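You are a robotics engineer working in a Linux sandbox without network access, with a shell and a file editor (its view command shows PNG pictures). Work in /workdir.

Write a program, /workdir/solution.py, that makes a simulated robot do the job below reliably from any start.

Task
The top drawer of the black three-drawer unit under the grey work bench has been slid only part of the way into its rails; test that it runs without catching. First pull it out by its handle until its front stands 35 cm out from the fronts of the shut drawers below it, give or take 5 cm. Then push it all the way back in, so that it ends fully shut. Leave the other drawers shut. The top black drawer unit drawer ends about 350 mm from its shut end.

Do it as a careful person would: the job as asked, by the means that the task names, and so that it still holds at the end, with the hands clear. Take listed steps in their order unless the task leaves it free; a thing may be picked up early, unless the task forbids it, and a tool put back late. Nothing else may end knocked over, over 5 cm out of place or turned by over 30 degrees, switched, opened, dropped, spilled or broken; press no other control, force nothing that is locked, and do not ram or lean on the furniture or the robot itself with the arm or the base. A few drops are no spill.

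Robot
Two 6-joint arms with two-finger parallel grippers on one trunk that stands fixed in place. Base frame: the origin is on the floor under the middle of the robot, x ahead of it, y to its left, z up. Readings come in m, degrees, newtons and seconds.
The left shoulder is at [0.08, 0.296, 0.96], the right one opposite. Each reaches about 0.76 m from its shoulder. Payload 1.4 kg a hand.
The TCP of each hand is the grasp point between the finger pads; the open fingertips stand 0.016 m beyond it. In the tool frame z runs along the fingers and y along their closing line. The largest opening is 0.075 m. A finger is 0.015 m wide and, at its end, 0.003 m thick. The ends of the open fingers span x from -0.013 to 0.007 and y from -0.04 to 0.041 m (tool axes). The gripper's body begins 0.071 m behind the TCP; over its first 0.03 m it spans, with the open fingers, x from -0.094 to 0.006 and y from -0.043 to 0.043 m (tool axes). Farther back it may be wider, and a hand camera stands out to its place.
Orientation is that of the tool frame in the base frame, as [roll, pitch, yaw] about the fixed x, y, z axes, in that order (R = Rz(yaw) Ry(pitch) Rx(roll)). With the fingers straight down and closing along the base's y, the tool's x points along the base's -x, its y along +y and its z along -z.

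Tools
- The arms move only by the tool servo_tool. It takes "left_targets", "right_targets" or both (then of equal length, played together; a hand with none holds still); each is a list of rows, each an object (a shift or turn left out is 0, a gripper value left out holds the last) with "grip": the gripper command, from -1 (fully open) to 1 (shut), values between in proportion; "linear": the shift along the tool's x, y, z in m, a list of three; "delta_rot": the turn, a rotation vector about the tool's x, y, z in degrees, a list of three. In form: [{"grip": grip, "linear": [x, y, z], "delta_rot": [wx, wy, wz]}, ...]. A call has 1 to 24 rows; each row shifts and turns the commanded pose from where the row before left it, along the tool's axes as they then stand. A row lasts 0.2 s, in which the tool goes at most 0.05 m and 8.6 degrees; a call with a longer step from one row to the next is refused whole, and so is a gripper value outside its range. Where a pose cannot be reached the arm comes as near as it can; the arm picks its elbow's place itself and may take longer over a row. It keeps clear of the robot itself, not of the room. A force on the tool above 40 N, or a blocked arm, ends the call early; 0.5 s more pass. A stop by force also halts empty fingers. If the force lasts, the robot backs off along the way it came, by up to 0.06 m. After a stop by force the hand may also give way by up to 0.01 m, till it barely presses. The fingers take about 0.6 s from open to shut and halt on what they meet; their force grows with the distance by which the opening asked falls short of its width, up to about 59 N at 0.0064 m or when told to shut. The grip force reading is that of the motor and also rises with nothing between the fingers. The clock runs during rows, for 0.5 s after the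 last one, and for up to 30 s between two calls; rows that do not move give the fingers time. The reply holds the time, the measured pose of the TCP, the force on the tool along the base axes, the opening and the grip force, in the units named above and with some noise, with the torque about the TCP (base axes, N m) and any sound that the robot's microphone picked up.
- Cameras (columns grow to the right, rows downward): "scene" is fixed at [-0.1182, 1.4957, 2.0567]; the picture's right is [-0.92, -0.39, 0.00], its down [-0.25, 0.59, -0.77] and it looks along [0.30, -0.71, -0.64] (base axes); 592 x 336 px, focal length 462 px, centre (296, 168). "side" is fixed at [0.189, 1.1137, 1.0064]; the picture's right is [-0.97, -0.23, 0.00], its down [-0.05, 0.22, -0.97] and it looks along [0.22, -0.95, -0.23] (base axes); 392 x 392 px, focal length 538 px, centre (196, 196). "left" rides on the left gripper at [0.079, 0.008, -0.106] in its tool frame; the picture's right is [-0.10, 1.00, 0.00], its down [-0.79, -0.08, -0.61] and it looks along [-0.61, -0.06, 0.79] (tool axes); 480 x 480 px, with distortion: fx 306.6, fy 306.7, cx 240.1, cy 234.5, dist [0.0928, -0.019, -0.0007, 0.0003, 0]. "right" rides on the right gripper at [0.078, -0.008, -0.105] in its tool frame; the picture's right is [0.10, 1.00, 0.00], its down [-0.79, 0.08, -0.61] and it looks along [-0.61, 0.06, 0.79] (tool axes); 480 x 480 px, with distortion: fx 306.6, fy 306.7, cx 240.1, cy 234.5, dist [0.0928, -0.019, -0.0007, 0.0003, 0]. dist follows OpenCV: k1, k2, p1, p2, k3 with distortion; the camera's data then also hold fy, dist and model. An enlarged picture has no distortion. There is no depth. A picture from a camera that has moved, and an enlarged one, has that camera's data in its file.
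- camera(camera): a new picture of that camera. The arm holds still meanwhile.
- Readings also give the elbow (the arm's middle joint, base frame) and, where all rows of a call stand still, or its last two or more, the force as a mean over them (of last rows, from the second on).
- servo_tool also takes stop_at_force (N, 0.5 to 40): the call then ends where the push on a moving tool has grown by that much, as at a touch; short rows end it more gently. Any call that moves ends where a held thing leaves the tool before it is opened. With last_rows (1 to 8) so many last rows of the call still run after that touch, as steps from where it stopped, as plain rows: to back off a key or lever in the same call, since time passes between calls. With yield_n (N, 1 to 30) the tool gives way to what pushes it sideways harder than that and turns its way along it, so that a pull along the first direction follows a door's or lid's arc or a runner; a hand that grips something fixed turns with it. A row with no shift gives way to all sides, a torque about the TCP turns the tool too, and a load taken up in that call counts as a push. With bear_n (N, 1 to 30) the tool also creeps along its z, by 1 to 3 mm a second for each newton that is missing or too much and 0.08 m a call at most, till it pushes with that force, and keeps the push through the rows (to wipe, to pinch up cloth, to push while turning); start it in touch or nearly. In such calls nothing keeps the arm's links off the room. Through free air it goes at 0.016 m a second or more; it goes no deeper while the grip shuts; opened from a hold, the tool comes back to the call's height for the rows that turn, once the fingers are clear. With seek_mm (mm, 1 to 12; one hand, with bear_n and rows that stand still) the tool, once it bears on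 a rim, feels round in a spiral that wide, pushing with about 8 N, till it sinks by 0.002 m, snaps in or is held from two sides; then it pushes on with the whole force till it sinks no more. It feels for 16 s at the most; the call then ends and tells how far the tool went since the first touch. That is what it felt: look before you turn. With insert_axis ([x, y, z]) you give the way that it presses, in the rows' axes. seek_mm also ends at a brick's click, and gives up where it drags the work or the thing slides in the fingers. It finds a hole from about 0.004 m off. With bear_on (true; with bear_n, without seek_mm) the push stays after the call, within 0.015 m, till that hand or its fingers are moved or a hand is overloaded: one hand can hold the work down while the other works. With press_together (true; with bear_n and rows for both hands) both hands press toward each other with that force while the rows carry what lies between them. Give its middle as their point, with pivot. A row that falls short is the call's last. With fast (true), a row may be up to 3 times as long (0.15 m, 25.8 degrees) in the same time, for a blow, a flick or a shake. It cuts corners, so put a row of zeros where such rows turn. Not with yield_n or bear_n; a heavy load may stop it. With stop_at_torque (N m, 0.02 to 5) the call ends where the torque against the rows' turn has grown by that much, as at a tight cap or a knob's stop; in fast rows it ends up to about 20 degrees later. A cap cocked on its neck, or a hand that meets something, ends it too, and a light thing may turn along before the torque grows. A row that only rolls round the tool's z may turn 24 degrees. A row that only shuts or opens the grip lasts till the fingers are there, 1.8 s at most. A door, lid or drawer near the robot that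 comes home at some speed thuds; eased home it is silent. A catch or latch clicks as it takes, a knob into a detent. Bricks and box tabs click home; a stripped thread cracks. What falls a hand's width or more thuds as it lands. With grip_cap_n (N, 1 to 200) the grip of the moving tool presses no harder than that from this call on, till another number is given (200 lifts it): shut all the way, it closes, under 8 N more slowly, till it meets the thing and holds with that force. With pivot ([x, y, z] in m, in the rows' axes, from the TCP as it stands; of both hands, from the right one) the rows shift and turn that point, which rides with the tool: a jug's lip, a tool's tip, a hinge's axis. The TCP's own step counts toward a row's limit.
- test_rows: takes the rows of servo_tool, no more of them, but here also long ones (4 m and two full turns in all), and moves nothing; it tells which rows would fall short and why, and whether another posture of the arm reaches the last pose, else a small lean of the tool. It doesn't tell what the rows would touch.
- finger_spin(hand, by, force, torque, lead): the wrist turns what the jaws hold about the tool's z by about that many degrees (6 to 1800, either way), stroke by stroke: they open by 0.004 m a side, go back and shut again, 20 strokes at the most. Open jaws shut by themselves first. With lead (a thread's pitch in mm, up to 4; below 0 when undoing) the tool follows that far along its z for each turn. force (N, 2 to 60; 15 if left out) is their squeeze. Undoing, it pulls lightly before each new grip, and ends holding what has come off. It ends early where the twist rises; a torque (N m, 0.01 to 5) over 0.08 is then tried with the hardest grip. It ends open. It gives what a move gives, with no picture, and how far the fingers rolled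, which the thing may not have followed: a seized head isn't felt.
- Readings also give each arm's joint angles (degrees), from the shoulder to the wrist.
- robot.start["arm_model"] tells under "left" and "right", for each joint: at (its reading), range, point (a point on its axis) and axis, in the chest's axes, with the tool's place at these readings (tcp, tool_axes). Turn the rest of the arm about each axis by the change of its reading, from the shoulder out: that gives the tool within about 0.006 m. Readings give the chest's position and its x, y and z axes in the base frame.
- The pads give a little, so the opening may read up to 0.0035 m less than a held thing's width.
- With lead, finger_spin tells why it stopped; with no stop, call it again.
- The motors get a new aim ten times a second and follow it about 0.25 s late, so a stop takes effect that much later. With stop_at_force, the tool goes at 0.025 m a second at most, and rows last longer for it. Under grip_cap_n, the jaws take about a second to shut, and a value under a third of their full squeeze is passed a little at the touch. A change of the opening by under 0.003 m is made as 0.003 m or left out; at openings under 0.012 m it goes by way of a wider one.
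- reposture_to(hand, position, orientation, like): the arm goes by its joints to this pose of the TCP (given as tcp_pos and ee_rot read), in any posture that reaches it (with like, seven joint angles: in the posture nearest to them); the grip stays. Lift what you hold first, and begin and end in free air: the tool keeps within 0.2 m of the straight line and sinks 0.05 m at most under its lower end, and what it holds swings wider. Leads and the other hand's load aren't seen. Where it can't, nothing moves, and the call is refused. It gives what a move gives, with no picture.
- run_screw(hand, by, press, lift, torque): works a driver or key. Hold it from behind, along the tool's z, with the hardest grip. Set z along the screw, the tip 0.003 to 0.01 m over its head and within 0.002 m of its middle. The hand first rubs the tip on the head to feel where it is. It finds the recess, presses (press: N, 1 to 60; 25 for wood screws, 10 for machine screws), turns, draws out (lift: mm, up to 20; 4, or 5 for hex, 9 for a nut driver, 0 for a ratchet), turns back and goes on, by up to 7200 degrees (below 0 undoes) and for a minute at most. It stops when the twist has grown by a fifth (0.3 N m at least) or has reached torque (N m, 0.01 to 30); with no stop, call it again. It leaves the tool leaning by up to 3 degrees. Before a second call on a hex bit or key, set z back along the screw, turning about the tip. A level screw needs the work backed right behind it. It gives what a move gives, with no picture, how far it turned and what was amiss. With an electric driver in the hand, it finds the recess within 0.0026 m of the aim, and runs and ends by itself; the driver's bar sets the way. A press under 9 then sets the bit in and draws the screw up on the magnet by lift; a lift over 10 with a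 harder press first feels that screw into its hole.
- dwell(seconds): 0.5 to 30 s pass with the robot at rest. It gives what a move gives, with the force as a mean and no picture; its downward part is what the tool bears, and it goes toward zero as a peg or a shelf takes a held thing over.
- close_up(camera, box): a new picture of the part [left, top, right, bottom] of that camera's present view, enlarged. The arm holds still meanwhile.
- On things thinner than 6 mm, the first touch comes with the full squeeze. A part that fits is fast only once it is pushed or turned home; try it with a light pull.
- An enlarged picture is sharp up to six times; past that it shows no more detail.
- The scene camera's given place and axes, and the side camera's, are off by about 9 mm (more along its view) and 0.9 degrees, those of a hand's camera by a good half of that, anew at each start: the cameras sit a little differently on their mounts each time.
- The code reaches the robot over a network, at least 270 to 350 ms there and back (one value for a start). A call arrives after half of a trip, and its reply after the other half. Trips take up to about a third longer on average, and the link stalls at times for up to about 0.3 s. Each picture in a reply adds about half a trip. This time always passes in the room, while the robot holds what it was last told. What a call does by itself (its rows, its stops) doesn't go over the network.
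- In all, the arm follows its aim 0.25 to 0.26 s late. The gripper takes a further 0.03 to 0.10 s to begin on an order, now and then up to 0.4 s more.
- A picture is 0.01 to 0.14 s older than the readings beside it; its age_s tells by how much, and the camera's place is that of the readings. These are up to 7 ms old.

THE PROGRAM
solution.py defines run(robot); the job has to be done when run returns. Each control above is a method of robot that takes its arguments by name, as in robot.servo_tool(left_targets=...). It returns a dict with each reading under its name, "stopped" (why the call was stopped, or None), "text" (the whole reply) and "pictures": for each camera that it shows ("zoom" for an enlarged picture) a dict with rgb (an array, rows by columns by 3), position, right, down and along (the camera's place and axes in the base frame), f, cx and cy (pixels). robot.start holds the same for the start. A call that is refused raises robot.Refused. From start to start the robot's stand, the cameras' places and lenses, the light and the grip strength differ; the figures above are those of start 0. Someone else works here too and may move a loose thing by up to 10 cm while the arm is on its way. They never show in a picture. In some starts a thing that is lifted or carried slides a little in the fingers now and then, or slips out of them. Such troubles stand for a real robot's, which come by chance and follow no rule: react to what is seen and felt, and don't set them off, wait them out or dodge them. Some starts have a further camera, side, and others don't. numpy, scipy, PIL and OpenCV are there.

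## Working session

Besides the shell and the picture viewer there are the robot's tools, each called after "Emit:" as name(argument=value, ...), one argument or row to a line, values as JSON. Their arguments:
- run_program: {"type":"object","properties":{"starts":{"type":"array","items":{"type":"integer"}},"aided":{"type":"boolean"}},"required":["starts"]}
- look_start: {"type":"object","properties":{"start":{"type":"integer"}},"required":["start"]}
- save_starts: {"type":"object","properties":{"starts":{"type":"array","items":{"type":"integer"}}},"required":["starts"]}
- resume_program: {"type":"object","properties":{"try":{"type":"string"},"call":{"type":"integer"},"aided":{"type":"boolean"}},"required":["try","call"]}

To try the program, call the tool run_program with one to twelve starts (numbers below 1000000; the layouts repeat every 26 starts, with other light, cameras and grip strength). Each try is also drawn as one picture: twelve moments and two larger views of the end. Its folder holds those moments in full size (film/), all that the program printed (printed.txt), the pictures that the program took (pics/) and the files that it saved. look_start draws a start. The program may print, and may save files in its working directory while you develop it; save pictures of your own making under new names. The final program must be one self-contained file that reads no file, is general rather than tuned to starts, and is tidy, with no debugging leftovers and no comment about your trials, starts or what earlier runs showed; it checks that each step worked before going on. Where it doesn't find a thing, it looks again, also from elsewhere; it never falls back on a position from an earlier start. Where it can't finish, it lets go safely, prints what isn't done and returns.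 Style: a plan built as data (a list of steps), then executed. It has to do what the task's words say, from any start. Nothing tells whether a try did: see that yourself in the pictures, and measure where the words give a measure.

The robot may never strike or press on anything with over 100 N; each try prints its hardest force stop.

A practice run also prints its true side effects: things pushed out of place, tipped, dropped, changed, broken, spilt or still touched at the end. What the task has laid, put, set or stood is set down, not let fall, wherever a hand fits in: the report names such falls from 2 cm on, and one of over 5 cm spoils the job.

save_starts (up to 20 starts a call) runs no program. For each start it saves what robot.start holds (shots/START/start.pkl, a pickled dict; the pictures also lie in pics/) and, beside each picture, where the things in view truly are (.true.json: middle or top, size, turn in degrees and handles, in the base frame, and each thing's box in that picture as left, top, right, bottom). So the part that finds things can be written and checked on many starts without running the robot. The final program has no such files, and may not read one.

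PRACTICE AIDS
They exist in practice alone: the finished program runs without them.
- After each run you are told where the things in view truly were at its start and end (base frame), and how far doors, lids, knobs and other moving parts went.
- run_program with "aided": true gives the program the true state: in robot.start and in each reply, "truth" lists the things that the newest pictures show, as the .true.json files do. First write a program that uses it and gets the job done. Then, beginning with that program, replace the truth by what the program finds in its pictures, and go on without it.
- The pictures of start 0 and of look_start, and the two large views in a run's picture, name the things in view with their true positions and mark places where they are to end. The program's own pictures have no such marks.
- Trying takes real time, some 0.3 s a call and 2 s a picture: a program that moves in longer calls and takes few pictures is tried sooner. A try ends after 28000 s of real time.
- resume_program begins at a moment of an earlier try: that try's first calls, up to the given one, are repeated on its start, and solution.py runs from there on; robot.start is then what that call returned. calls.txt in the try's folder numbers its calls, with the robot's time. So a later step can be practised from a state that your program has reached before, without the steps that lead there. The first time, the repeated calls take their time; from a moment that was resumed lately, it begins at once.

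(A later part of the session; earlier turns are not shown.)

View /tmp/m_scene.png

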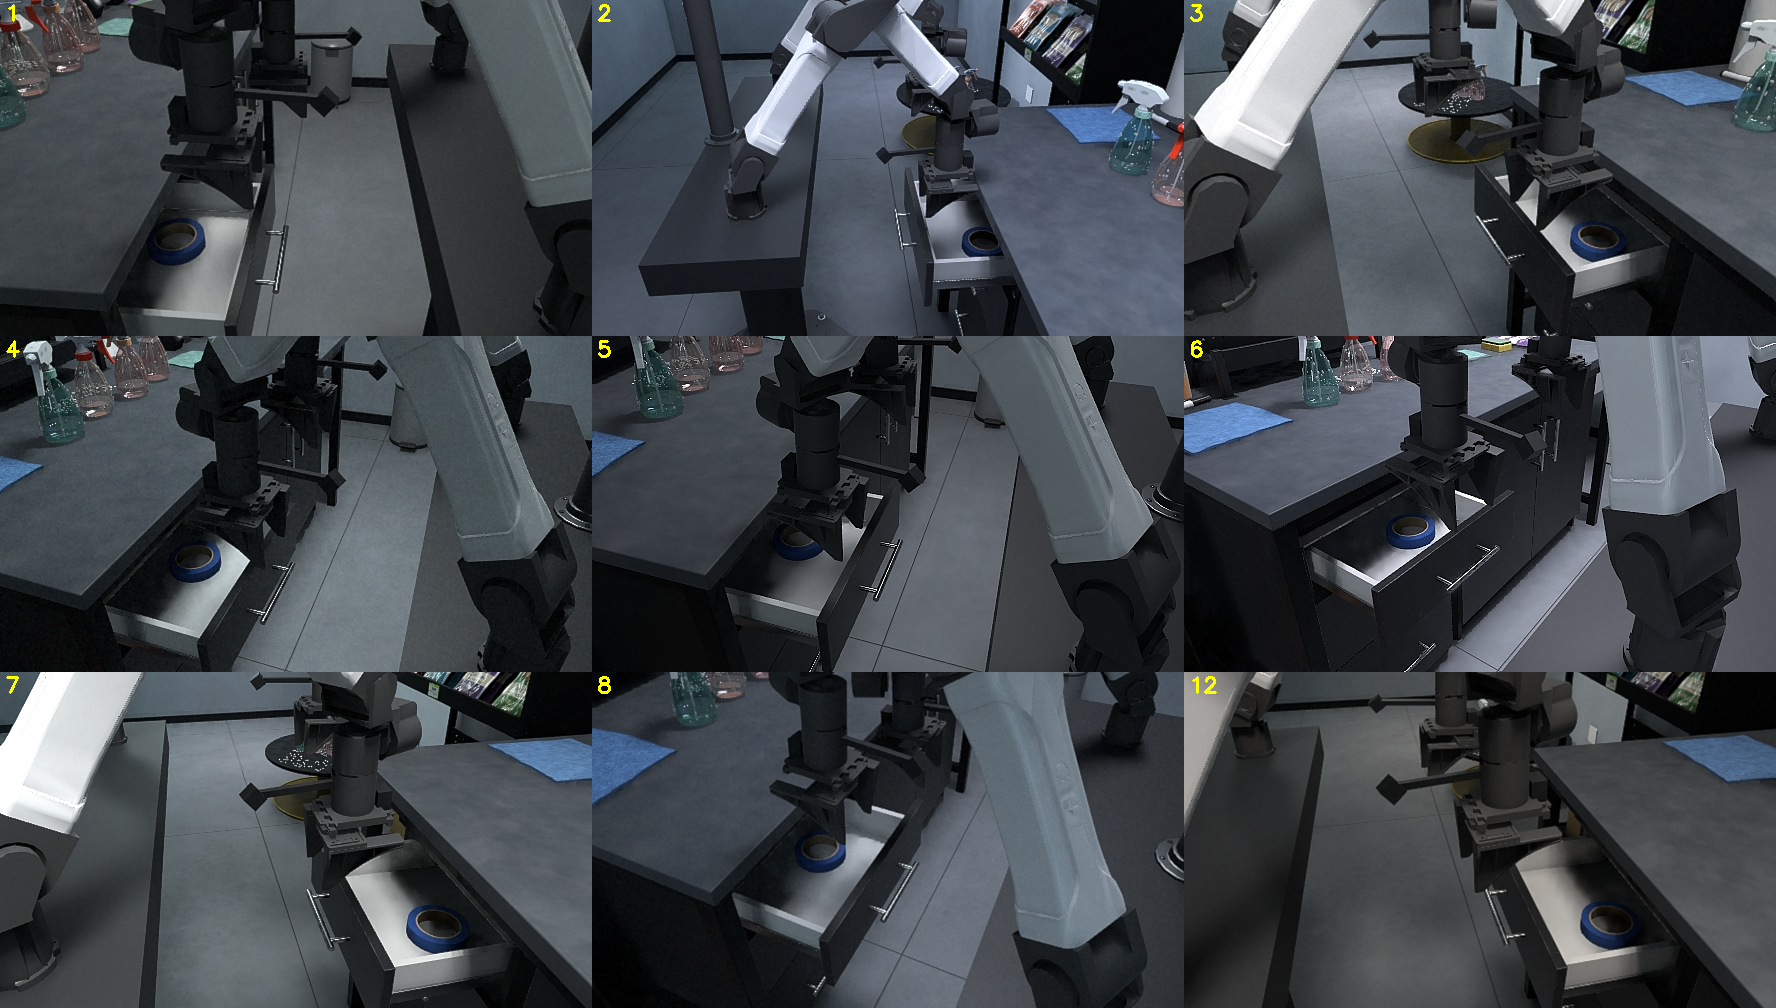

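View /tmp/m_side.png

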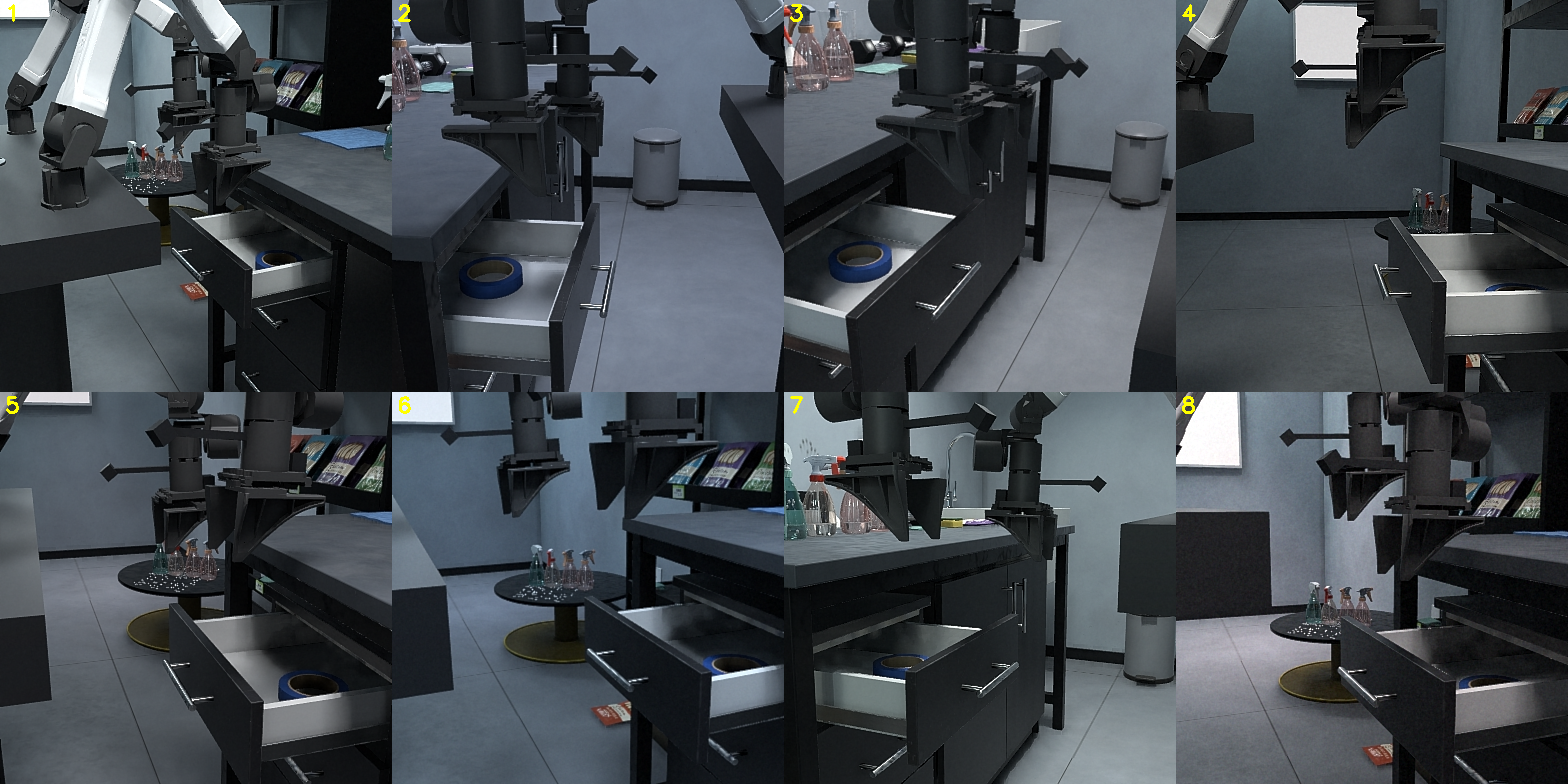

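View /tmp/m_left.png

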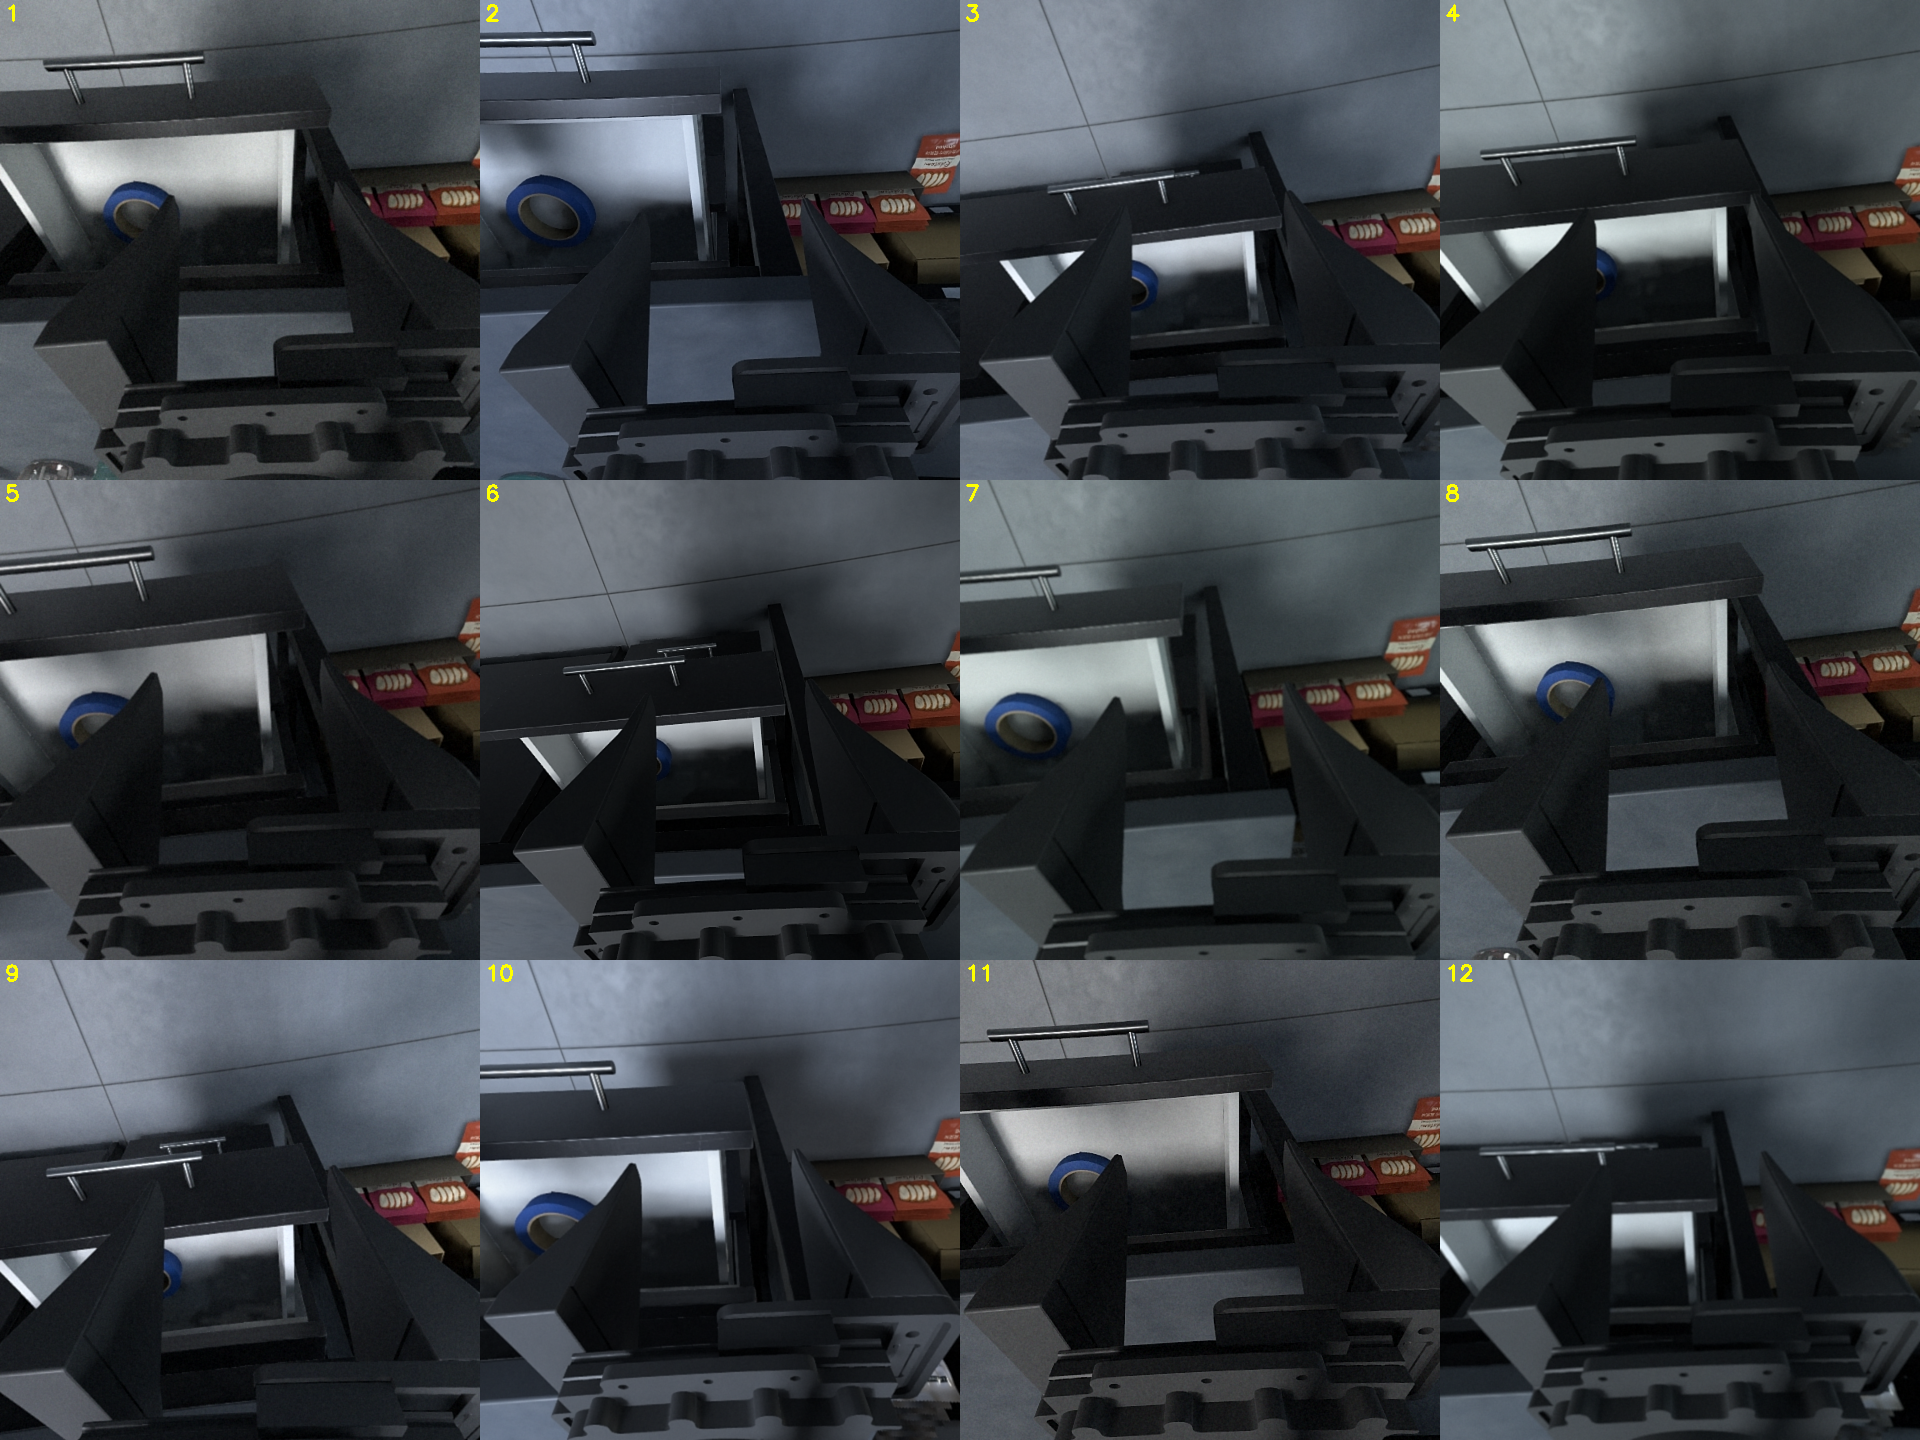

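Emit:
look_start(
  start=1,
)

```text
clock: 0.0
left_tcp_pos: [0.3799, 0.1067, 0.8507]
left_ee_rot: [179.7, 0.3, 179.7]
left_force: [-0.5, 0.4, -0.1]
left_wrist_torque: [0.0, -0.04, 0.01]
left_grip_width: 0.075
left_grip_force: 0.0
left_joint angles: [28.2, 35.5, 0.0, 87.6, 56.7, 90.4, 27.9]
left_elbow: [0.213, 0.2181, 1.175]
right_tcp_pos: [0.3348, -0.2106, 0.8162]
right_ee_rot: [179.5, 0.4, 179.9]
right_force: [-1.1, 0.1, 0.1]
right_wrist_torque: [0.02, -0.03, -0.01]
right_grip_width: 0.075
right_grip_force: 0.0
right_joint angles: [15.5, 23.1, 0.0, 116.1, 40.3, 89.6, 15.5]
right_elbow: [0.179, -0.2669, 1.2031]
chest position: [-0.0, -0.0, 0.9601]
chest axes: [[1.0, -0.0002, 0.0], [0.0002, 1.0, 0.0], [0.0, 0.0, 1.0]]
pictures: runs/003_start1/pics/000_scene.png, runs/003_start1/pics/000_right.png, runs/003_start1/pics/000_left.png, runs/003_start1/pics/000_side.png
```

```bash
cd /workdir; cat > kin.py <<'E'
import pickle,numpy as np
from scipy.spatial.transform import Rotation as Rot
from scipy.optimize import least_squares
st=pickle.load(open('shots/0/start.pkl','rb'))
M=st['arm_model']
def fk(hand,q,full=False):
    m=M[hand]; R=np.eye(3); t=np.array([0,0,0.96]); pts=[]
    for i in range(7):
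        a=np.array(m['axis'][i]);p=np.array(m['point'][i])
        pts.append(R@p+t)
        if np.linalg.norm(a)<.5: continue
        Ri=Rot.from_rotvec(a/np.linalg.norm(a)*np.radians(q[i]-m['at'][i])).as_matrix()
        t=t+R@(p-Ri@p); R=R@Ri
    P=R@np.array(m['tcp'])+t; Rt=R@np.array(m['tool_axes']).T
    return (P,Rt,pts) if full else (P,Rt)
def ik(hand,P,R,q0=None):
    m=M[hand]; idx=[0,1,3,4,5,6]
    lo=np.array([m['range'][i][0] for i in idx]);hi=np.array([m['range'][i][1] for i in idx])
    def full(x):
        q=np.zeros(7);q[idx]=x;return q
    def res(x):
        p,r=fk(hand,full(x)); return np.r_[(p-P)*1000,np.degrees(Rot.from_matrix(r@R.T).as_rotvec())*3]
    best=None
    for x0 in ([np.array(q0)[idx]] if q0 is not None else [])+[np.array([30,60,90,0,90,s]) for s in(-90,0,90)]:
        s=least_squares(res,np.clip(x0,lo+.1,hi-.1),bounds=(lo,hi))
        if best is None or s.cost<best.cost: best=s
        if best.cost<.01: break
    return full(best.x),np.sqrt(2*best.cost)
def tool(dip,yaw,xsign):
    # dip below the horizontal, tool x along xsign*y
    z=np.array([np.cos(np.radians(dip)),0,-np.sin(np.radians(dip))]);x=np.array([0,xsign,0.]);y=np.cross(z,x)
    return Rot.from_euler('z',yaw,degrees=True).as_matrix()@np.c_[x,y,z]
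if __name__=='__main__':
    np.set_printoptions(precision=2,suppress=True,linewidth=200)
    for xs in(1,-1):
      for dip in(20,35,50,65):
        print('xs',xs,'dip',dip)
        for y in (-0.03,0.03):
          for x in(0.2,0.3,0.45,0.56,0.67):
            q,e=ik('left',np.array([x,y,0.588]),tool(dip,0,xs))
            P,R,pts=fk('left',q,True)
            print('  ',x,y,q.round(0),round(e,1),'elbow',pts[3],'wrist',pts[4])
E
python3 kin.py
```

```text
xs 1 dip 20
   0.2 -0.03 [ 92.  92.   0.  78.  16. 160.   7.] 0.0 elbow [0.05 0.02 0.95] wrist [ 0.04 -0.08  0.72]
   0.3 -0.03 [ 77.  92.   0.  88. -31. 156. -33.] 0.0 elbow [0.12 0.02 0.95] wrist [ 0.14 -0.04  0.71]
   0.45 -0.03 [ 58.  99.   0.  72. -46. 143. -61.] 0.0 elbow [0.21 0.06 0.92] wrist [ 0.26 -0.02  0.69]
   0.56 -0.03 [ 47. 113.   0.  35. -30. 134. -70.] 0.0 elbow [0.24 0.11 0.86] wrist [ 0.36 -0.03  0.68]
   0.67 -0.03 [ 38. 118.   0.  16. -19. 116. -74.] 48.6 elbow [0.26 0.15 0.84] wrist [0.43 0.01 0.71]
   0.2 0.03 [ 93.  88.   0.  96.   4. 160.   9.] 0.0 elbow [0.05 0.02 0.97] wrist [ 0.04 -0.02  0.72]
   0.3 0.03 [ 75.  91.   0. 104. -49. 155. -38.] 0.0 elbow [0.13 0.03 0.96] wrist [0.13 0.03 0.71]
   0.45 0.03 [ 53.  96.   0.  87. -62. 139. -65.] 0.0 elbow [0.23 0.07 0.93] wrist [0.26 0.04 0.68]
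   0.56 0.03 [ 42. 104.   0.  61. -48. 129. -73.] 0.0 elbow [0.26 0.11 0.9 ] wrist [0.35 0.03 0.68]
   0.67 0.03 [ 34. 118.   0.  20. -23. 117. -76.] 24.0 elbow [0.27 0.16 0.84] wrist [0.44 0.04 0.69]
xs 1 dip 35
   0.2 -0.03 [ 89.  83.   0.  90.   7. 145.  -1.] 0.0 elbow [0.06 0.02 0.99] wrist [ 0.06 -0.07  0.76]
   0.3 -0.03 [ 74.  83.   0.  92. -16. 142. -26.] 0.0 elbow [0.14 0.03 0.99] wrist [ 0.16 -0.05  0.75]
   0.45 -0.03 [ 56.  90.   0.  75. -24. 133. -50.] 0.0 elbow [0.22 0.06 0.96] wrist [ 0.29 -0.04  0.74]
   0.56 -0.03 [ 46. 104.   0.  40.  -9. 126. -59.] 0.0 elbow [0.25 0.1  0.9 ] wrist [ 0.39 -0.04  0.74]
   0.67 -0.03 [ 37. 115.   0.  14.  -3. 112. -69.] 46.8 elbow [0.27 0.14 0.85] wrist [0.45 0.01 0.74]
   0.2 0.03 [ 89.  80.   0. 107.  -7. 145.  -1.] 0.0 elbow [0.06 0.02 1.01] wrist [ 0.06 -0.01  0.76]
   0.3 0.03 [ 72.  81.   0. 108. -33. 141. -30.] 0.0 elbow [0.15 0.03 1.  ] wrist [0.15 0.01 0.75]
   0.45 0.03 [ 51.  86.   0.  92. -39. 130. -55.] 0.0 elbow [0.24 0.08 0.98] wrist [0.28 0.02 0.74]
   0.56 0.03 [ 41.  94.   0.  65. -26. 122. -64.] 0.0 elbow [0.27 0.11 0.94] wrist [0.38 0.02 0.73]
   0.67 0.03 [ 33. 116.   0.  14.  -2. 113. -71.] 21.1 elbow [0.28 0.16 0.85] wrist [0.47 0.04 0.74]
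xs 1 dip 50
   0.2 -0.03 [ 85.  76.   0.  96.   4. 130.  -7.] 0.0 elbow [0.08 0.02 1.02] wrist [ 0.09 -0.07  0.79]
   0.3 -0.03 [ 70.  77.   0.  93.  -6. 127. -25.] 0.0 elbow [0.15 0.04 1.02] wrist [ 0.19 -0.06  0.79]
   0.45 -0.03 [ 53.  85.   0.  71.  -3. 121. -45.] 0.0 elbow [0.23 0.07 0.98] wrist [ 0.32 -0.05  0.78]
   0.56 -0.03 [ 44. 111.   0.  14.  24. 116. -54.] 0.6 elbow [0.25 0.12 0.87] wrist [ 0.42 -0.05  0.78]
   0.67 -0.03 [ 35. 111.   0.  14.  10. 105. -66.] 56.9 elbow [0.28 0.15 0.87] wrist [0.47 0.01 0.77]
   0.2 0.03 [ 84.  73.   0. 113. -10. 130.  -8.] 0.0 elbow [0.09 0.03 1.04] wrist [ 0.09 -0.01  0.79]
   0.3 0.03 [ 67.  74.   0. 110. -22. 126. -29.] 0.0 elbow [0.17 0.05 1.03] wrist [0.18 0.01 0.79]
   0.45 0.03 [ 48.  79.   0.  89. -18. 119. -50.] 0.0 elbow [0.25 0.09 1.01] wrist [0.32 0.01 0.78]
   0.56 0.03 [ 39.  91.   0.  58.  -2. 114. -59.] 0.0 elbow [0.28 0.12 0.96] wrist [0.42 0.01 0.78]
   0.67 0.03 [ 31. 111.   0.  14.  13. 106. -68.] 32.9 elbow [0.29 0.16 0.86] wrist [0.49 0.04 0.77]
xs 1 dip 65
   0.2 -0.03 [ 79.  72.   0.  98.   6. 115. -12.] 0.0 elbow [0.11 0.03 1.04] wrist [ 0.13 -0.07  0.81]
   0.3 -0.03 [ 66.  74.   0.  90.   4. 113. -27.] 0.0 elbow [0.17 0.05 1.03] wrist [ 0.22 -0.06  0.81]
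   0.45 -0.03 [ 49.  86.   0.  60.  17. 109. -43.] 0.0 elbow [0.24 0.08 0.98] wrist [ 0.37 -0.06  0.81]
   0.56 -0.03 [ 41. 107.   0.  14.  35. 105. -54.] 19.0 elbow [0.27 0.12 0.88] wrist [ 0.45 -0.04  0.81]
   0.67 -0.03 [ 34. 108.   0.  14.  20.  98. -64.] 75.3 elbow [0.29 0.15 0.88] wrist [0.49 0.02 0.8 ]
   0.2 0.03 [ 77.  68.   0. 115.  -8. 114. -14.] 0.0 elbow [0.12 0.04 1.06] wrist [ 0.13 -0.01  0.81]
   0.3 0.03 [ 62.  70.   0. 107.  -9. 112. -31.] 0.0 elbow [0.19 0.06 1.05] wrist [ 0.22 -0.    0.81]
   0.45 0.03 [ 44.  78.   0.  80.   3. 107. -48.] 0.0 elbow [0.26 0.1  1.01] wrist [0.36 0.   0.81]
   0.56 0.03 [ 36.  98.   0.  32.  29. 104. -56.] 0.0 elbow [0.29 0.13 0.92] wrist [0.47 0.   0.81]
   0.67 0.03 [ 29. 108.   0.  14.  24.  98. -67.] 53.5 elbow [0.3  0.17 0.88] wrist [0.51 0.05 0.8 ]
xs -1 dip 20
   0.2 -0.03 [  98.  107.    0.   64.   68.  164. -118.] 42.9 elbow [0.02 0.03 0.88] wrist [ 0.01 -0.07  0.65]
   0.3 -0.03 [ 71.  99.   0. 108. -84. 152. 118.] 25.1 elbow [0.15 0.03 0.92] wrist [0.13 0.09 0.67]
   0.45 -0.03 [ 51.  96.   0.  93. -69. 137. 113.] 0.0 elbow [0.24 0.08 0.93] wrist [0.25 0.06 0.68]
   0.56 -0.03 [ 40. 101.   0.  69. -55. 127. 106.] 0.0 elbow [0.27 0.12 0.91] wrist [0.35 0.06 0.68]
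   0.67 -0.03 [ 32. 118.   0.  21. -24. 119. 103.] 15.7 elbow [0.27 0.17 0.84] wrist [0.45 0.06 0.69]
   0.2 0.03 [ 100.  103.    0.   85.   51.  162. -118.] 40.2 elbow [0.01 0.03 0.9 ] wrist [ 0.01 -0.    0.65]
   0.3 0.03 [ 67.  98.   0. 118. -88. 150. 118.] 23.8 elbow [0.17 0.04 0.92] wrist [0.13 0.13 0.69]
   0.45 0.03 [ 44.  97.   0. 102. -82. 131. 108.] 0.0 elbow [0.26 0.1  0.93] wrist [0.25 0.12 0.68]
   0.56 0.03 [ 33.  99.   0.  80. -66. 121. 103.] 0.0 elbow [0.29 0.15 0.92] wrist [0.35 0.11 0.67]
   0.67 0.03 [ 26. 114.   0.  35. -37. 115. 100.] 0.0 elbow [0.29 0.18 0.85] wrist [0.45 0.1  0.67]
xs -1 dip 35
   0.2 -0.03 [  99.  103.    0.   67.   63.  155. -118.] 79.3 elbow [0.02 0.03 0.9 ] wrist [ 0.   -0.07  0.67]
   0.3 -0.03 [ 64.  89.   0. 118. -75. 135. 118.] 49.1 elbow [0.18 0.04 0.97] wrist [0.16 0.1  0.72]
   0.45 -0.03 [ 47.  85.   0.  99. -51. 126. 118.] 10.3 elbow [0.25 0.09 0.98] wrist [0.28 0.06 0.73]
   0.56 -0.03 [ 38.  92.   0.  73. -33. 120. 114.] 0.0 elbow [0.28 0.12 0.95] wrist [0.38 0.05 0.73]
   0.67 -0.03 [ 31. 116.   0.  14.  -2. 114. 109.] 11.8 elbow [0.28 0.17 0.84] wrist [0.47 0.05 0.73]
   0.2 0.03 [ 102.   98.    0.   89.   46.  153. -118.] 75.7 elbow [0.   0.02 0.92] wrist [-0.01 -0.01  0.67]
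   0.3 0.03 [ 59.  91.   0. 128. -86. 131. 118.] 38.3 elbow [0.21 0.06 0.95] wrist [0.15 0.15 0.73]
   0.45 0.03 [ 42.  84.   0. 109. -60. 123. 117.] 0.0 elbow [0.27 0.11 0.99] wrist [0.27 0.11 0.73]
   0.56 0.03 [ 32.  88.   0.  85. -44. 116. 110.] 0.0 elbow [0.3  0.15 0.97] wrist [0.38 0.1  0.73]
   0.67 0.03 [ 26. 105.   0.  40. -17. 111. 105.] 0.0 elbow [0.31 0.18 0.89] wrist [0.48 0.1  0.73]
xs -1 dip 50
   0.2 -0.03 [ 67.  79.   0. 133. -67. 117. 118.] 97.3 elbow [0.17 0.04 1.01] wrist [0.14 0.12 0.77]
   0.3 -0.03 [ 56.  76.   0. 123. -55. 116. 118.] 61.7 elbow [0.21 0.07 1.02] wrist [0.2  0.09 0.77]
   0.45 -0.03 [ 43.  78.   0.  98. -31. 114. 118.] 22.6 elbow [0.26 0.11 1.02] wrist [0.32 0.06 0.77]
   0.56 -0.03 [ 36.  88.   0.  67.  -9. 112. 118.] 2.8 elbow [0.29 0.13 0.97] wrist [0.42 0.04 0.78]
   0.67 -0.03 [ 29. 112.   0.  14.  14. 108. 113.] 25.9 elbow [0.29 0.17 0.86] wrist [0.5  0.05 0.77]
   0.2 0.03 [ 60.  84.   0. 142. -80. 112. 118.] 84.9 elbow [0.2  0.06 0.99] wrist [0.14 0.17 0.78]
   0.3 0.03 [ 50.  78.   0. 133. -65. 114. 118.] 47.2 elbow [0.24 0.09 1.02] wrist [0.19 0.14 0.77]
   0.45 0.03 [ 38.  76.   0. 108. -39. 112. 118.] 8.0 elbow [0.28 0.13 1.02] wrist [0.31 0.11 0.78]
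   0.56 0.03 [ 30.  83.   0.  80. -19. 109. 114.] 0.0 elbow [0.3  0.16 0.99] wrist [0.42 0.1  0.78]
   0.67 0.03 [ 24. 111.   0.  14.  17. 105. 109.] 3.8 elbow [0.3  0.19 0.86] wrist [0.52 0.09 0.77]
xs -1 dip 65
   0.2 -0.03 [ 58.  68.   0. 130. -39.  98. 118.] 97.4 elbow [0.2  0.08 1.06] wrist [0.19 0.09 0.81]
   0.3 -0.03 [ 50.  68.   0. 118. -28. 101. 118.] 64.2 elbow [0.23 0.1  1.06] wrist [0.25 0.07 0.81]
   0.45 -0.03 [ 39.  75.   0.  89.  -6. 103. 118.] 27.2 elbow [0.27 0.13 1.03] wrist [0.37 0.05 0.81]
   0.56 -0.03 [ 33.  91.   0.  48.  18. 103. 118.] 8.0 elbow [0.3  0.15 0.96] wrist [0.47 0.03 0.81]
   0.67 -0.03 [ 28. 109.   0.  14.  25. 102. 115.] 48.7 elbow [0.3  0.17 0.88] wrist [0.51 0.06 0.8 ]
   0.2 0.03 [ 52.  70.   0. 141. -52.  97. 118.] 81.4 elbow [0.23 0.09 1.05] wrist [0.18 0.15 0.81]
   0.3 0.03 [ 44.  68.   0. 129. -39. 101. 118.] 47.4 elbow [0.25 0.12 1.06] wrist [0.24 0.13 0.81]
   0.45 0.03 [ 34.  72.   0. 100. -14. 102. 118.] 11.3 elbow [0.28 0.15 1.04] wrist [0.36 0.1  0.81]
   0.56 0.03 [ 28.  84.   0.  66.   8. 101. 115.] 0.0 elbow [0.31 0.17 0.99] wrist [0.46 0.09 0.81]
   0.67 0.03 [ 23. 108.   0.  14.  28. 100. 111.] 29.5 elbow [0.31 0.2  0.88] wrist [0.53 0.1  0.8 ]
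```

```bash
cd /workdir; python3 -c "
import cv2,numpy as np
a=cv2.imread('runs/003_start1/pics/000_scene.png');b=cv2.imread('runs/003_start1/pics/000_side.png')
a=cv2.resize(a,None,fx=2,fy=2);b=cv2.resize(b,(672,672))
m=np.hstack([a,b]);m=(255*(m/255)**.6).astype('uint8');cv2.imwrite('/tmp/a.png',m)"
```

```text
(no output)
```

View /tmp/a.png

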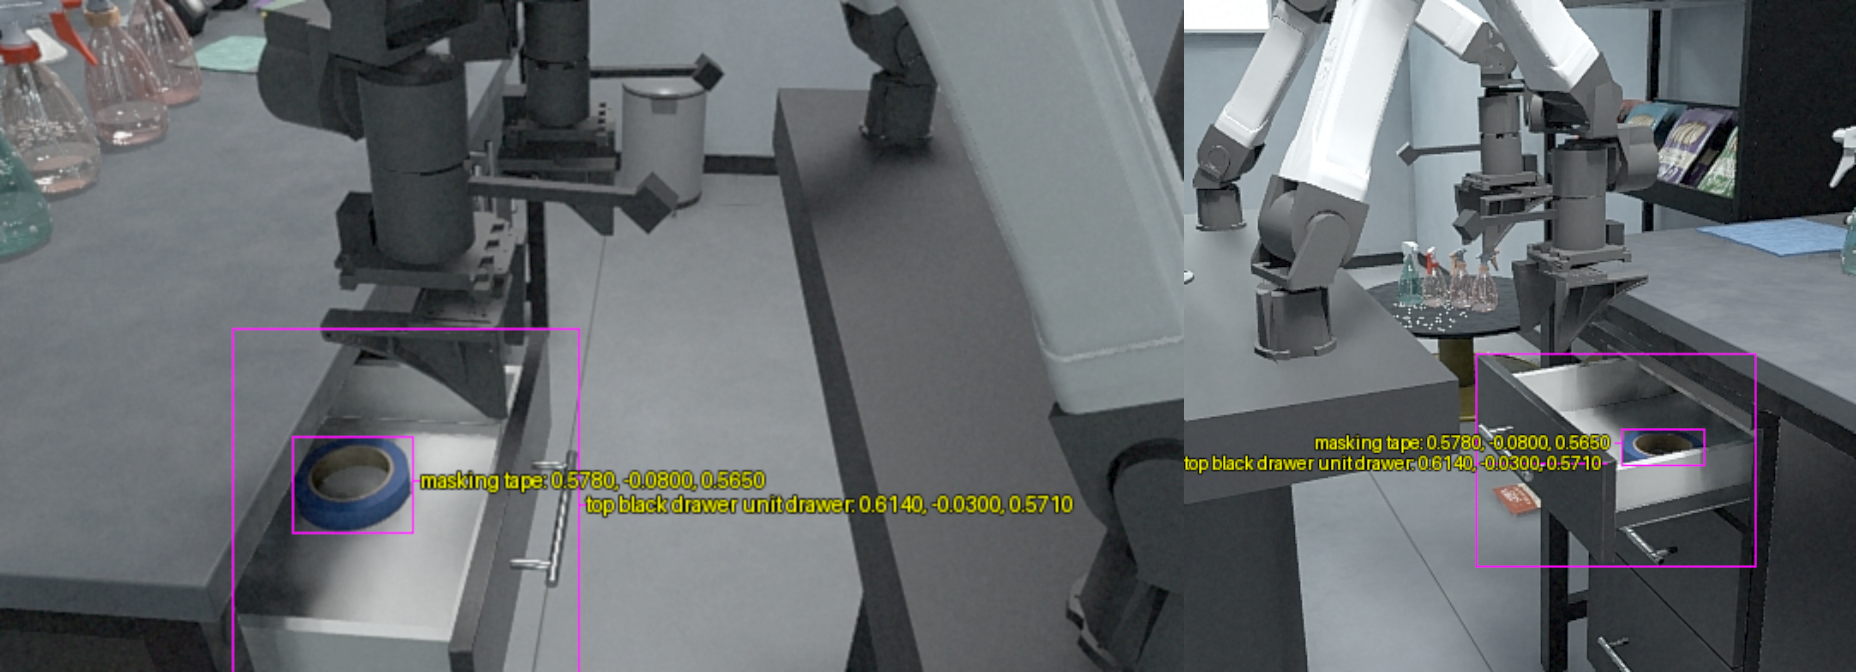

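```bash
cd /workdir; cat > geo.py <<'E'
import pickle,numpy as np,cv2
np.set_printoptions(precision=3,suppress=True)
def load(s): return pickle.load(open(f'shots/{s}/start.pkl','rb'))['pictures']
def ray(p,u,v):
    return p['right']*(u-p['cx'])/p['f']+p['down']*(v-p['cy'])/p['f']+p['along']
def hit(p,u,v,ax,val):
    d=ray(p,u,v);return p['position']+d*(val-p['position'][ax])/d[ax]
def proj(p,X):
    d=np.array(X)-p['position'];z=d@p['along'];return np.stack([p['cx']+p['f']*(d@p['right'])/z,p['cy']+p['f']*(d@p['down'])/z],-1)
if __name__=='__main__':
    P=load(1);sc=P['scene'];sd=P['side']
    print('bench',hit(sc,205/2,585/2,2,.8),hit(sc,320/2,360/2,2,.8))
    print('handle',hit(sc,571/2,452/2,2,.588),hit(sc,552/2,583/2,2,.588),hit(sc,511/2,565/2,2,.588),hit(sc,533/2,465/2,2,.588))
    for z in(.87,.89):print('plate',hit(sc,778/2,90/2,2,z),hit(sc,920/2,670/2,2,z))
    k=392/672
    for z in(.87,.89):print('plate',hit(sd,(1457-1184)*k,381*k,2,z),hit(sd,(1295-1184)*k,350*k,2,z))
    print('plate bottom',hit(sd,(1457-1184)*k,381*k,1,-.44),hit(sd,(1459-1184)*k,420*k,1,-.44))
    print('front',hit(sd,(1605-1184)*k,455*k,0,.4),hit(sd,(1607-1184)*k,563*k,0,.4),hit(sd,(1478-1184)*k,358*k,0,.4))
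    print('lower',hit(sd,(1640-1184)*k,545*k,0,.562),hit(sd,(1615-1184)*k,657*k,0,.562),hit(sd,(1505-1184)*k,453*k,0,.362))
E
python3 geo.py
```

```text
bench [0.514 0.288 0.8  ] [0.521 0.08  0.8  ]
handle [ 0.358 -0.077  0.588] [0.357 0.088 0.588] [0.394 0.072 0.588] [ 0.393 -0.055  0.588]
plate [ 0.17  -0.326  0.87 ] [0.167 0.362 0.87 ]
plate [ 0.177 -0.267  0.89 ] [0.174 0.377 0.89 ]
plate [ 0.146 -0.491  0.87 ] [ 0.05  -0.374  0.87 ]
plate [ 0.129 -0.54   0.89 ] [ 0.041 -0.433  0.89 ]
plate bottom [ 0.164 -0.44   0.85 ] [ 0.164 -0.44   0.816]
front [ 0.4   -0.258  0.661] [ 0.4  -0.27  0.53] [0.4   0.143 0.647]
lower [ 0.562 -0.078  0.41 ] [ 0.562 -0.019  0.177] [ 0.362 -0.055  0.583]
```

```bash
cd /workdir; cat > common.txt <<'E'
import numpy as np, pickle, cv2
from scipy.spatial.transform import Rotation as Rot
np.set_printoptions(precision=4,suppress=True,linewidth=200)
def rot(e): return Rot.from_euler('xyz',e,degrees=True).as_matrix()
def pose(r,h): return np.array(r[h+'_tcp_pos']),rot(r[h+'_ee_rot'])
def tool(dip,swing,xs):
    z=np.array([np.cos(np.radians(dip)),0,-np.sin(np.radians(dip))]);x=np.array([0,xs,0.]);y=np.cross(z,x)
    return np.c_[x,y,z]@Rot.from_euler('y',-swing,degrees=True).as_matrix()
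def rows(p0,R0,p1,R1,step=0.03,turn=7,n=None):
    w=Rot.from_matrix(R0.T@R1).as_rotvec()
    n=n or int(max(1,np.ceil(np.linalg.norm(p1-p0)/step),np.ceil(np.degrees(np.linalg.norm(w))/turn)))
    out=[];R=R0
    for i in range(n):
        out.append({'linear':(R.T@(p1-p0)/n).tolist(),'delta_rot':np.degrees(w/n).tolist()})
        R=R@Rot.from_rotvec(w/n).as_matrix()
    return out
def brief(r,h,tag=''):
    print(tag,r['clock'],r[h+'_tcp_pos'],r[h+'_ee_rot'],'F',r[h+'_force'],'w',r[h+'_grip_width'],r[h+'_grip_force'],r[h+'_joint angles'],r['stopped'],list(r['pictures']))
E
cat common.txt > solution.py; cat >> solution.py <<'E'
def run(robot):
    h='right'; r=robot.start
    print(r.get('truth'))
    p,R=pose(r,h)
    for i in range(2):
        r=robot.servo_tool(right_targets=[{}]*2); brief(r,h,'zero')
    print(r['text']); print(r.keys())
    p1=np.array([0.30,-0.05,0.75]);R1=tool(75,0,-1)
    r=robot.servo_tool(left_targets=rows(*pose(r,'left'),np.array([0.33,0.33,0.85]),rot([180,0,180])));brief(r,'left','park')
    r=robot.servo_tool(right_targets=rows(p,R,p1,R1));brief(r,h,'move');print(Rot.from_matrix(R1).as_euler('xyz',degrees=True))
    for i in range(3):
        r=robot.servo_tool(right_targets=[{}]*2); brief(r,h,'zero')
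    for i in range(4):
        r=robot.servo_tool(right_targets=rows(p1,R1,p1+[0,0,0.004],R1)); brief(r,h,'up4')
    for i in range(4):
        r=robot.servo_tool(right_targets=rows(p1,R1,p1-[0,0,0.004],R1)); brief(r,h,'down4')
    r=robot.camera(camera='right'); print(r['text'],r.keys())
    p,R=pose(r,h) if h+'_tcp_pos' in r else (p1,R1)
    first=True
    for dip in (50,60,70,80,90):
      for sw in (-20,0,20,35):
        R2=tool(dip,sw,-1);p2=np.array([0.36,-0.03,0.588])
        t=robot.test_rows(right_targets=rows(p,R,p2,R2,n=1)+rows(p2,R2,p2-[0.2,0,0],R2,n=20))
        if first: print(t); first=False
        print(dip,sw,t['text'][:400])
E
```

```text
(no output)
```

Emit:
run_program(
  starts=[1],
  aided=true,
)

```text
start 1: the program ran to its end; ended at 31 s after 36 calls; force stops 0; side effects: none; picture: runs/004_start1/film.png
truly, at the start (base frame, m): top black drawer unit drawer middle [0.614, -0.03, 0.571], slid to 0.2 (shut 0.0, open 0.485); masking tape middle [0.578, -0.08, 0.565], turned -90.0 degrees
truly, at the end (base frame, m): top black drawer unit drawer middle [0.614, -0.03, 0.571], slid to 0.2 (shut 0.0, open 0.485); masking tape middle [0.578, -0.08, 0.565], turned -90.0 degrees
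truly, parts that move: top black drawer unit drawer slides from 0 (shut) to 485 (open) mm: 200 at the start, 200 to 200 on the way, 200 at the end
, 21 (row 9: the arm would meet the robot's body; short by 0.01 m and 0.0 degrees; no clear posture reaches the last pose from here)
70 35 right hand would fall short: row 8, 9, 10, 11, 12, 13, 14, 15, 16, 17, 18, 19, 20, 21 (row 8: the arm would meet the robot's body; short by 0.007 m and 0.0 degrees; no clear posture reaches the last pose from here)
80 -20 right hand would fall short: row 15, 16, 17, 18, 19, 20, 21 (row 15: the arm would meet the robot's body; short by 0.009 m and 0.0 degrees; no clear posture reaches the last pose from here; it does with the tool turned by [2.0, 28.0, -10.0] degrees about the base axes)
80 0 right hand would fall short: row 14, 15, 16, 17, 18, 19, 20, 21 (row 14: the arm would meet the robot's body; short by 0.012 m and 0.0 degrees; no clear posture reaches the last pose from here; it does with the tool turned by [0.0, 30.0, 0.0] degrees about the base axes)
80 20 right hand would fall short: row 12, 13, 14, 15, 16, 17, 18, 19, 20, 21 (row 12: the arm would meet the robot's body; short by 0.006 m and 0.0 degrees; no clear posture reaches the last pose from here; it does with the tool turned by [-2.0, 28.0, 10.0] degrees about the base axes)
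80 35 right hand would fall short: row 11, 12, 13, 14, 15, 16, 17, 18, 19, 20, 21 (row 11: the arm would meet the robot's body; short by 0.006 m and 0.0 degrees; no clear posture reaches the last pose from here)
90 -20 right hand would fall short: row 17, 18, 19, 20, 21 (row 17: the arm would meet the robot's body; short by 0.004 m and 0.0 degrees; no clear posture reaches the last pose from here; it does with the tool turned by [0.0, 14.0, -5.0] degrees about the base axes)
90 0 right hand would fall short: row 17, 18, 19, 20, 21 (row 17: the arm would meet the robot's body; short by 0.012 m and 0.0 degrees; no clear posture reaches the last pose from here; it does with the tool turned by [-21.0, 21.0, 0.0] degrees about the base axes)
90 20 right hand would fall short: row 15, 16, 17, 18, 19, 20, 21 (row 15: the arm would meet the robot's body; short by 0.004 m and 0.0 degrees; no clear posture reaches the last pose from here; it does with the tool turned by [-21.0, 20.0, 7.0] degrees about the base axes)
90 35 right hand would fall short: row 14, 15, 16, 17, 18, 19, 20, 21 (row 14: the arm would meet the robot's body; short by 0.004 m and 0.0 degrees; no clear posture reaches the last pose from here; it does with the tool turned by [-21.0, 17.0, 12.0] degrees about the base axes)
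```

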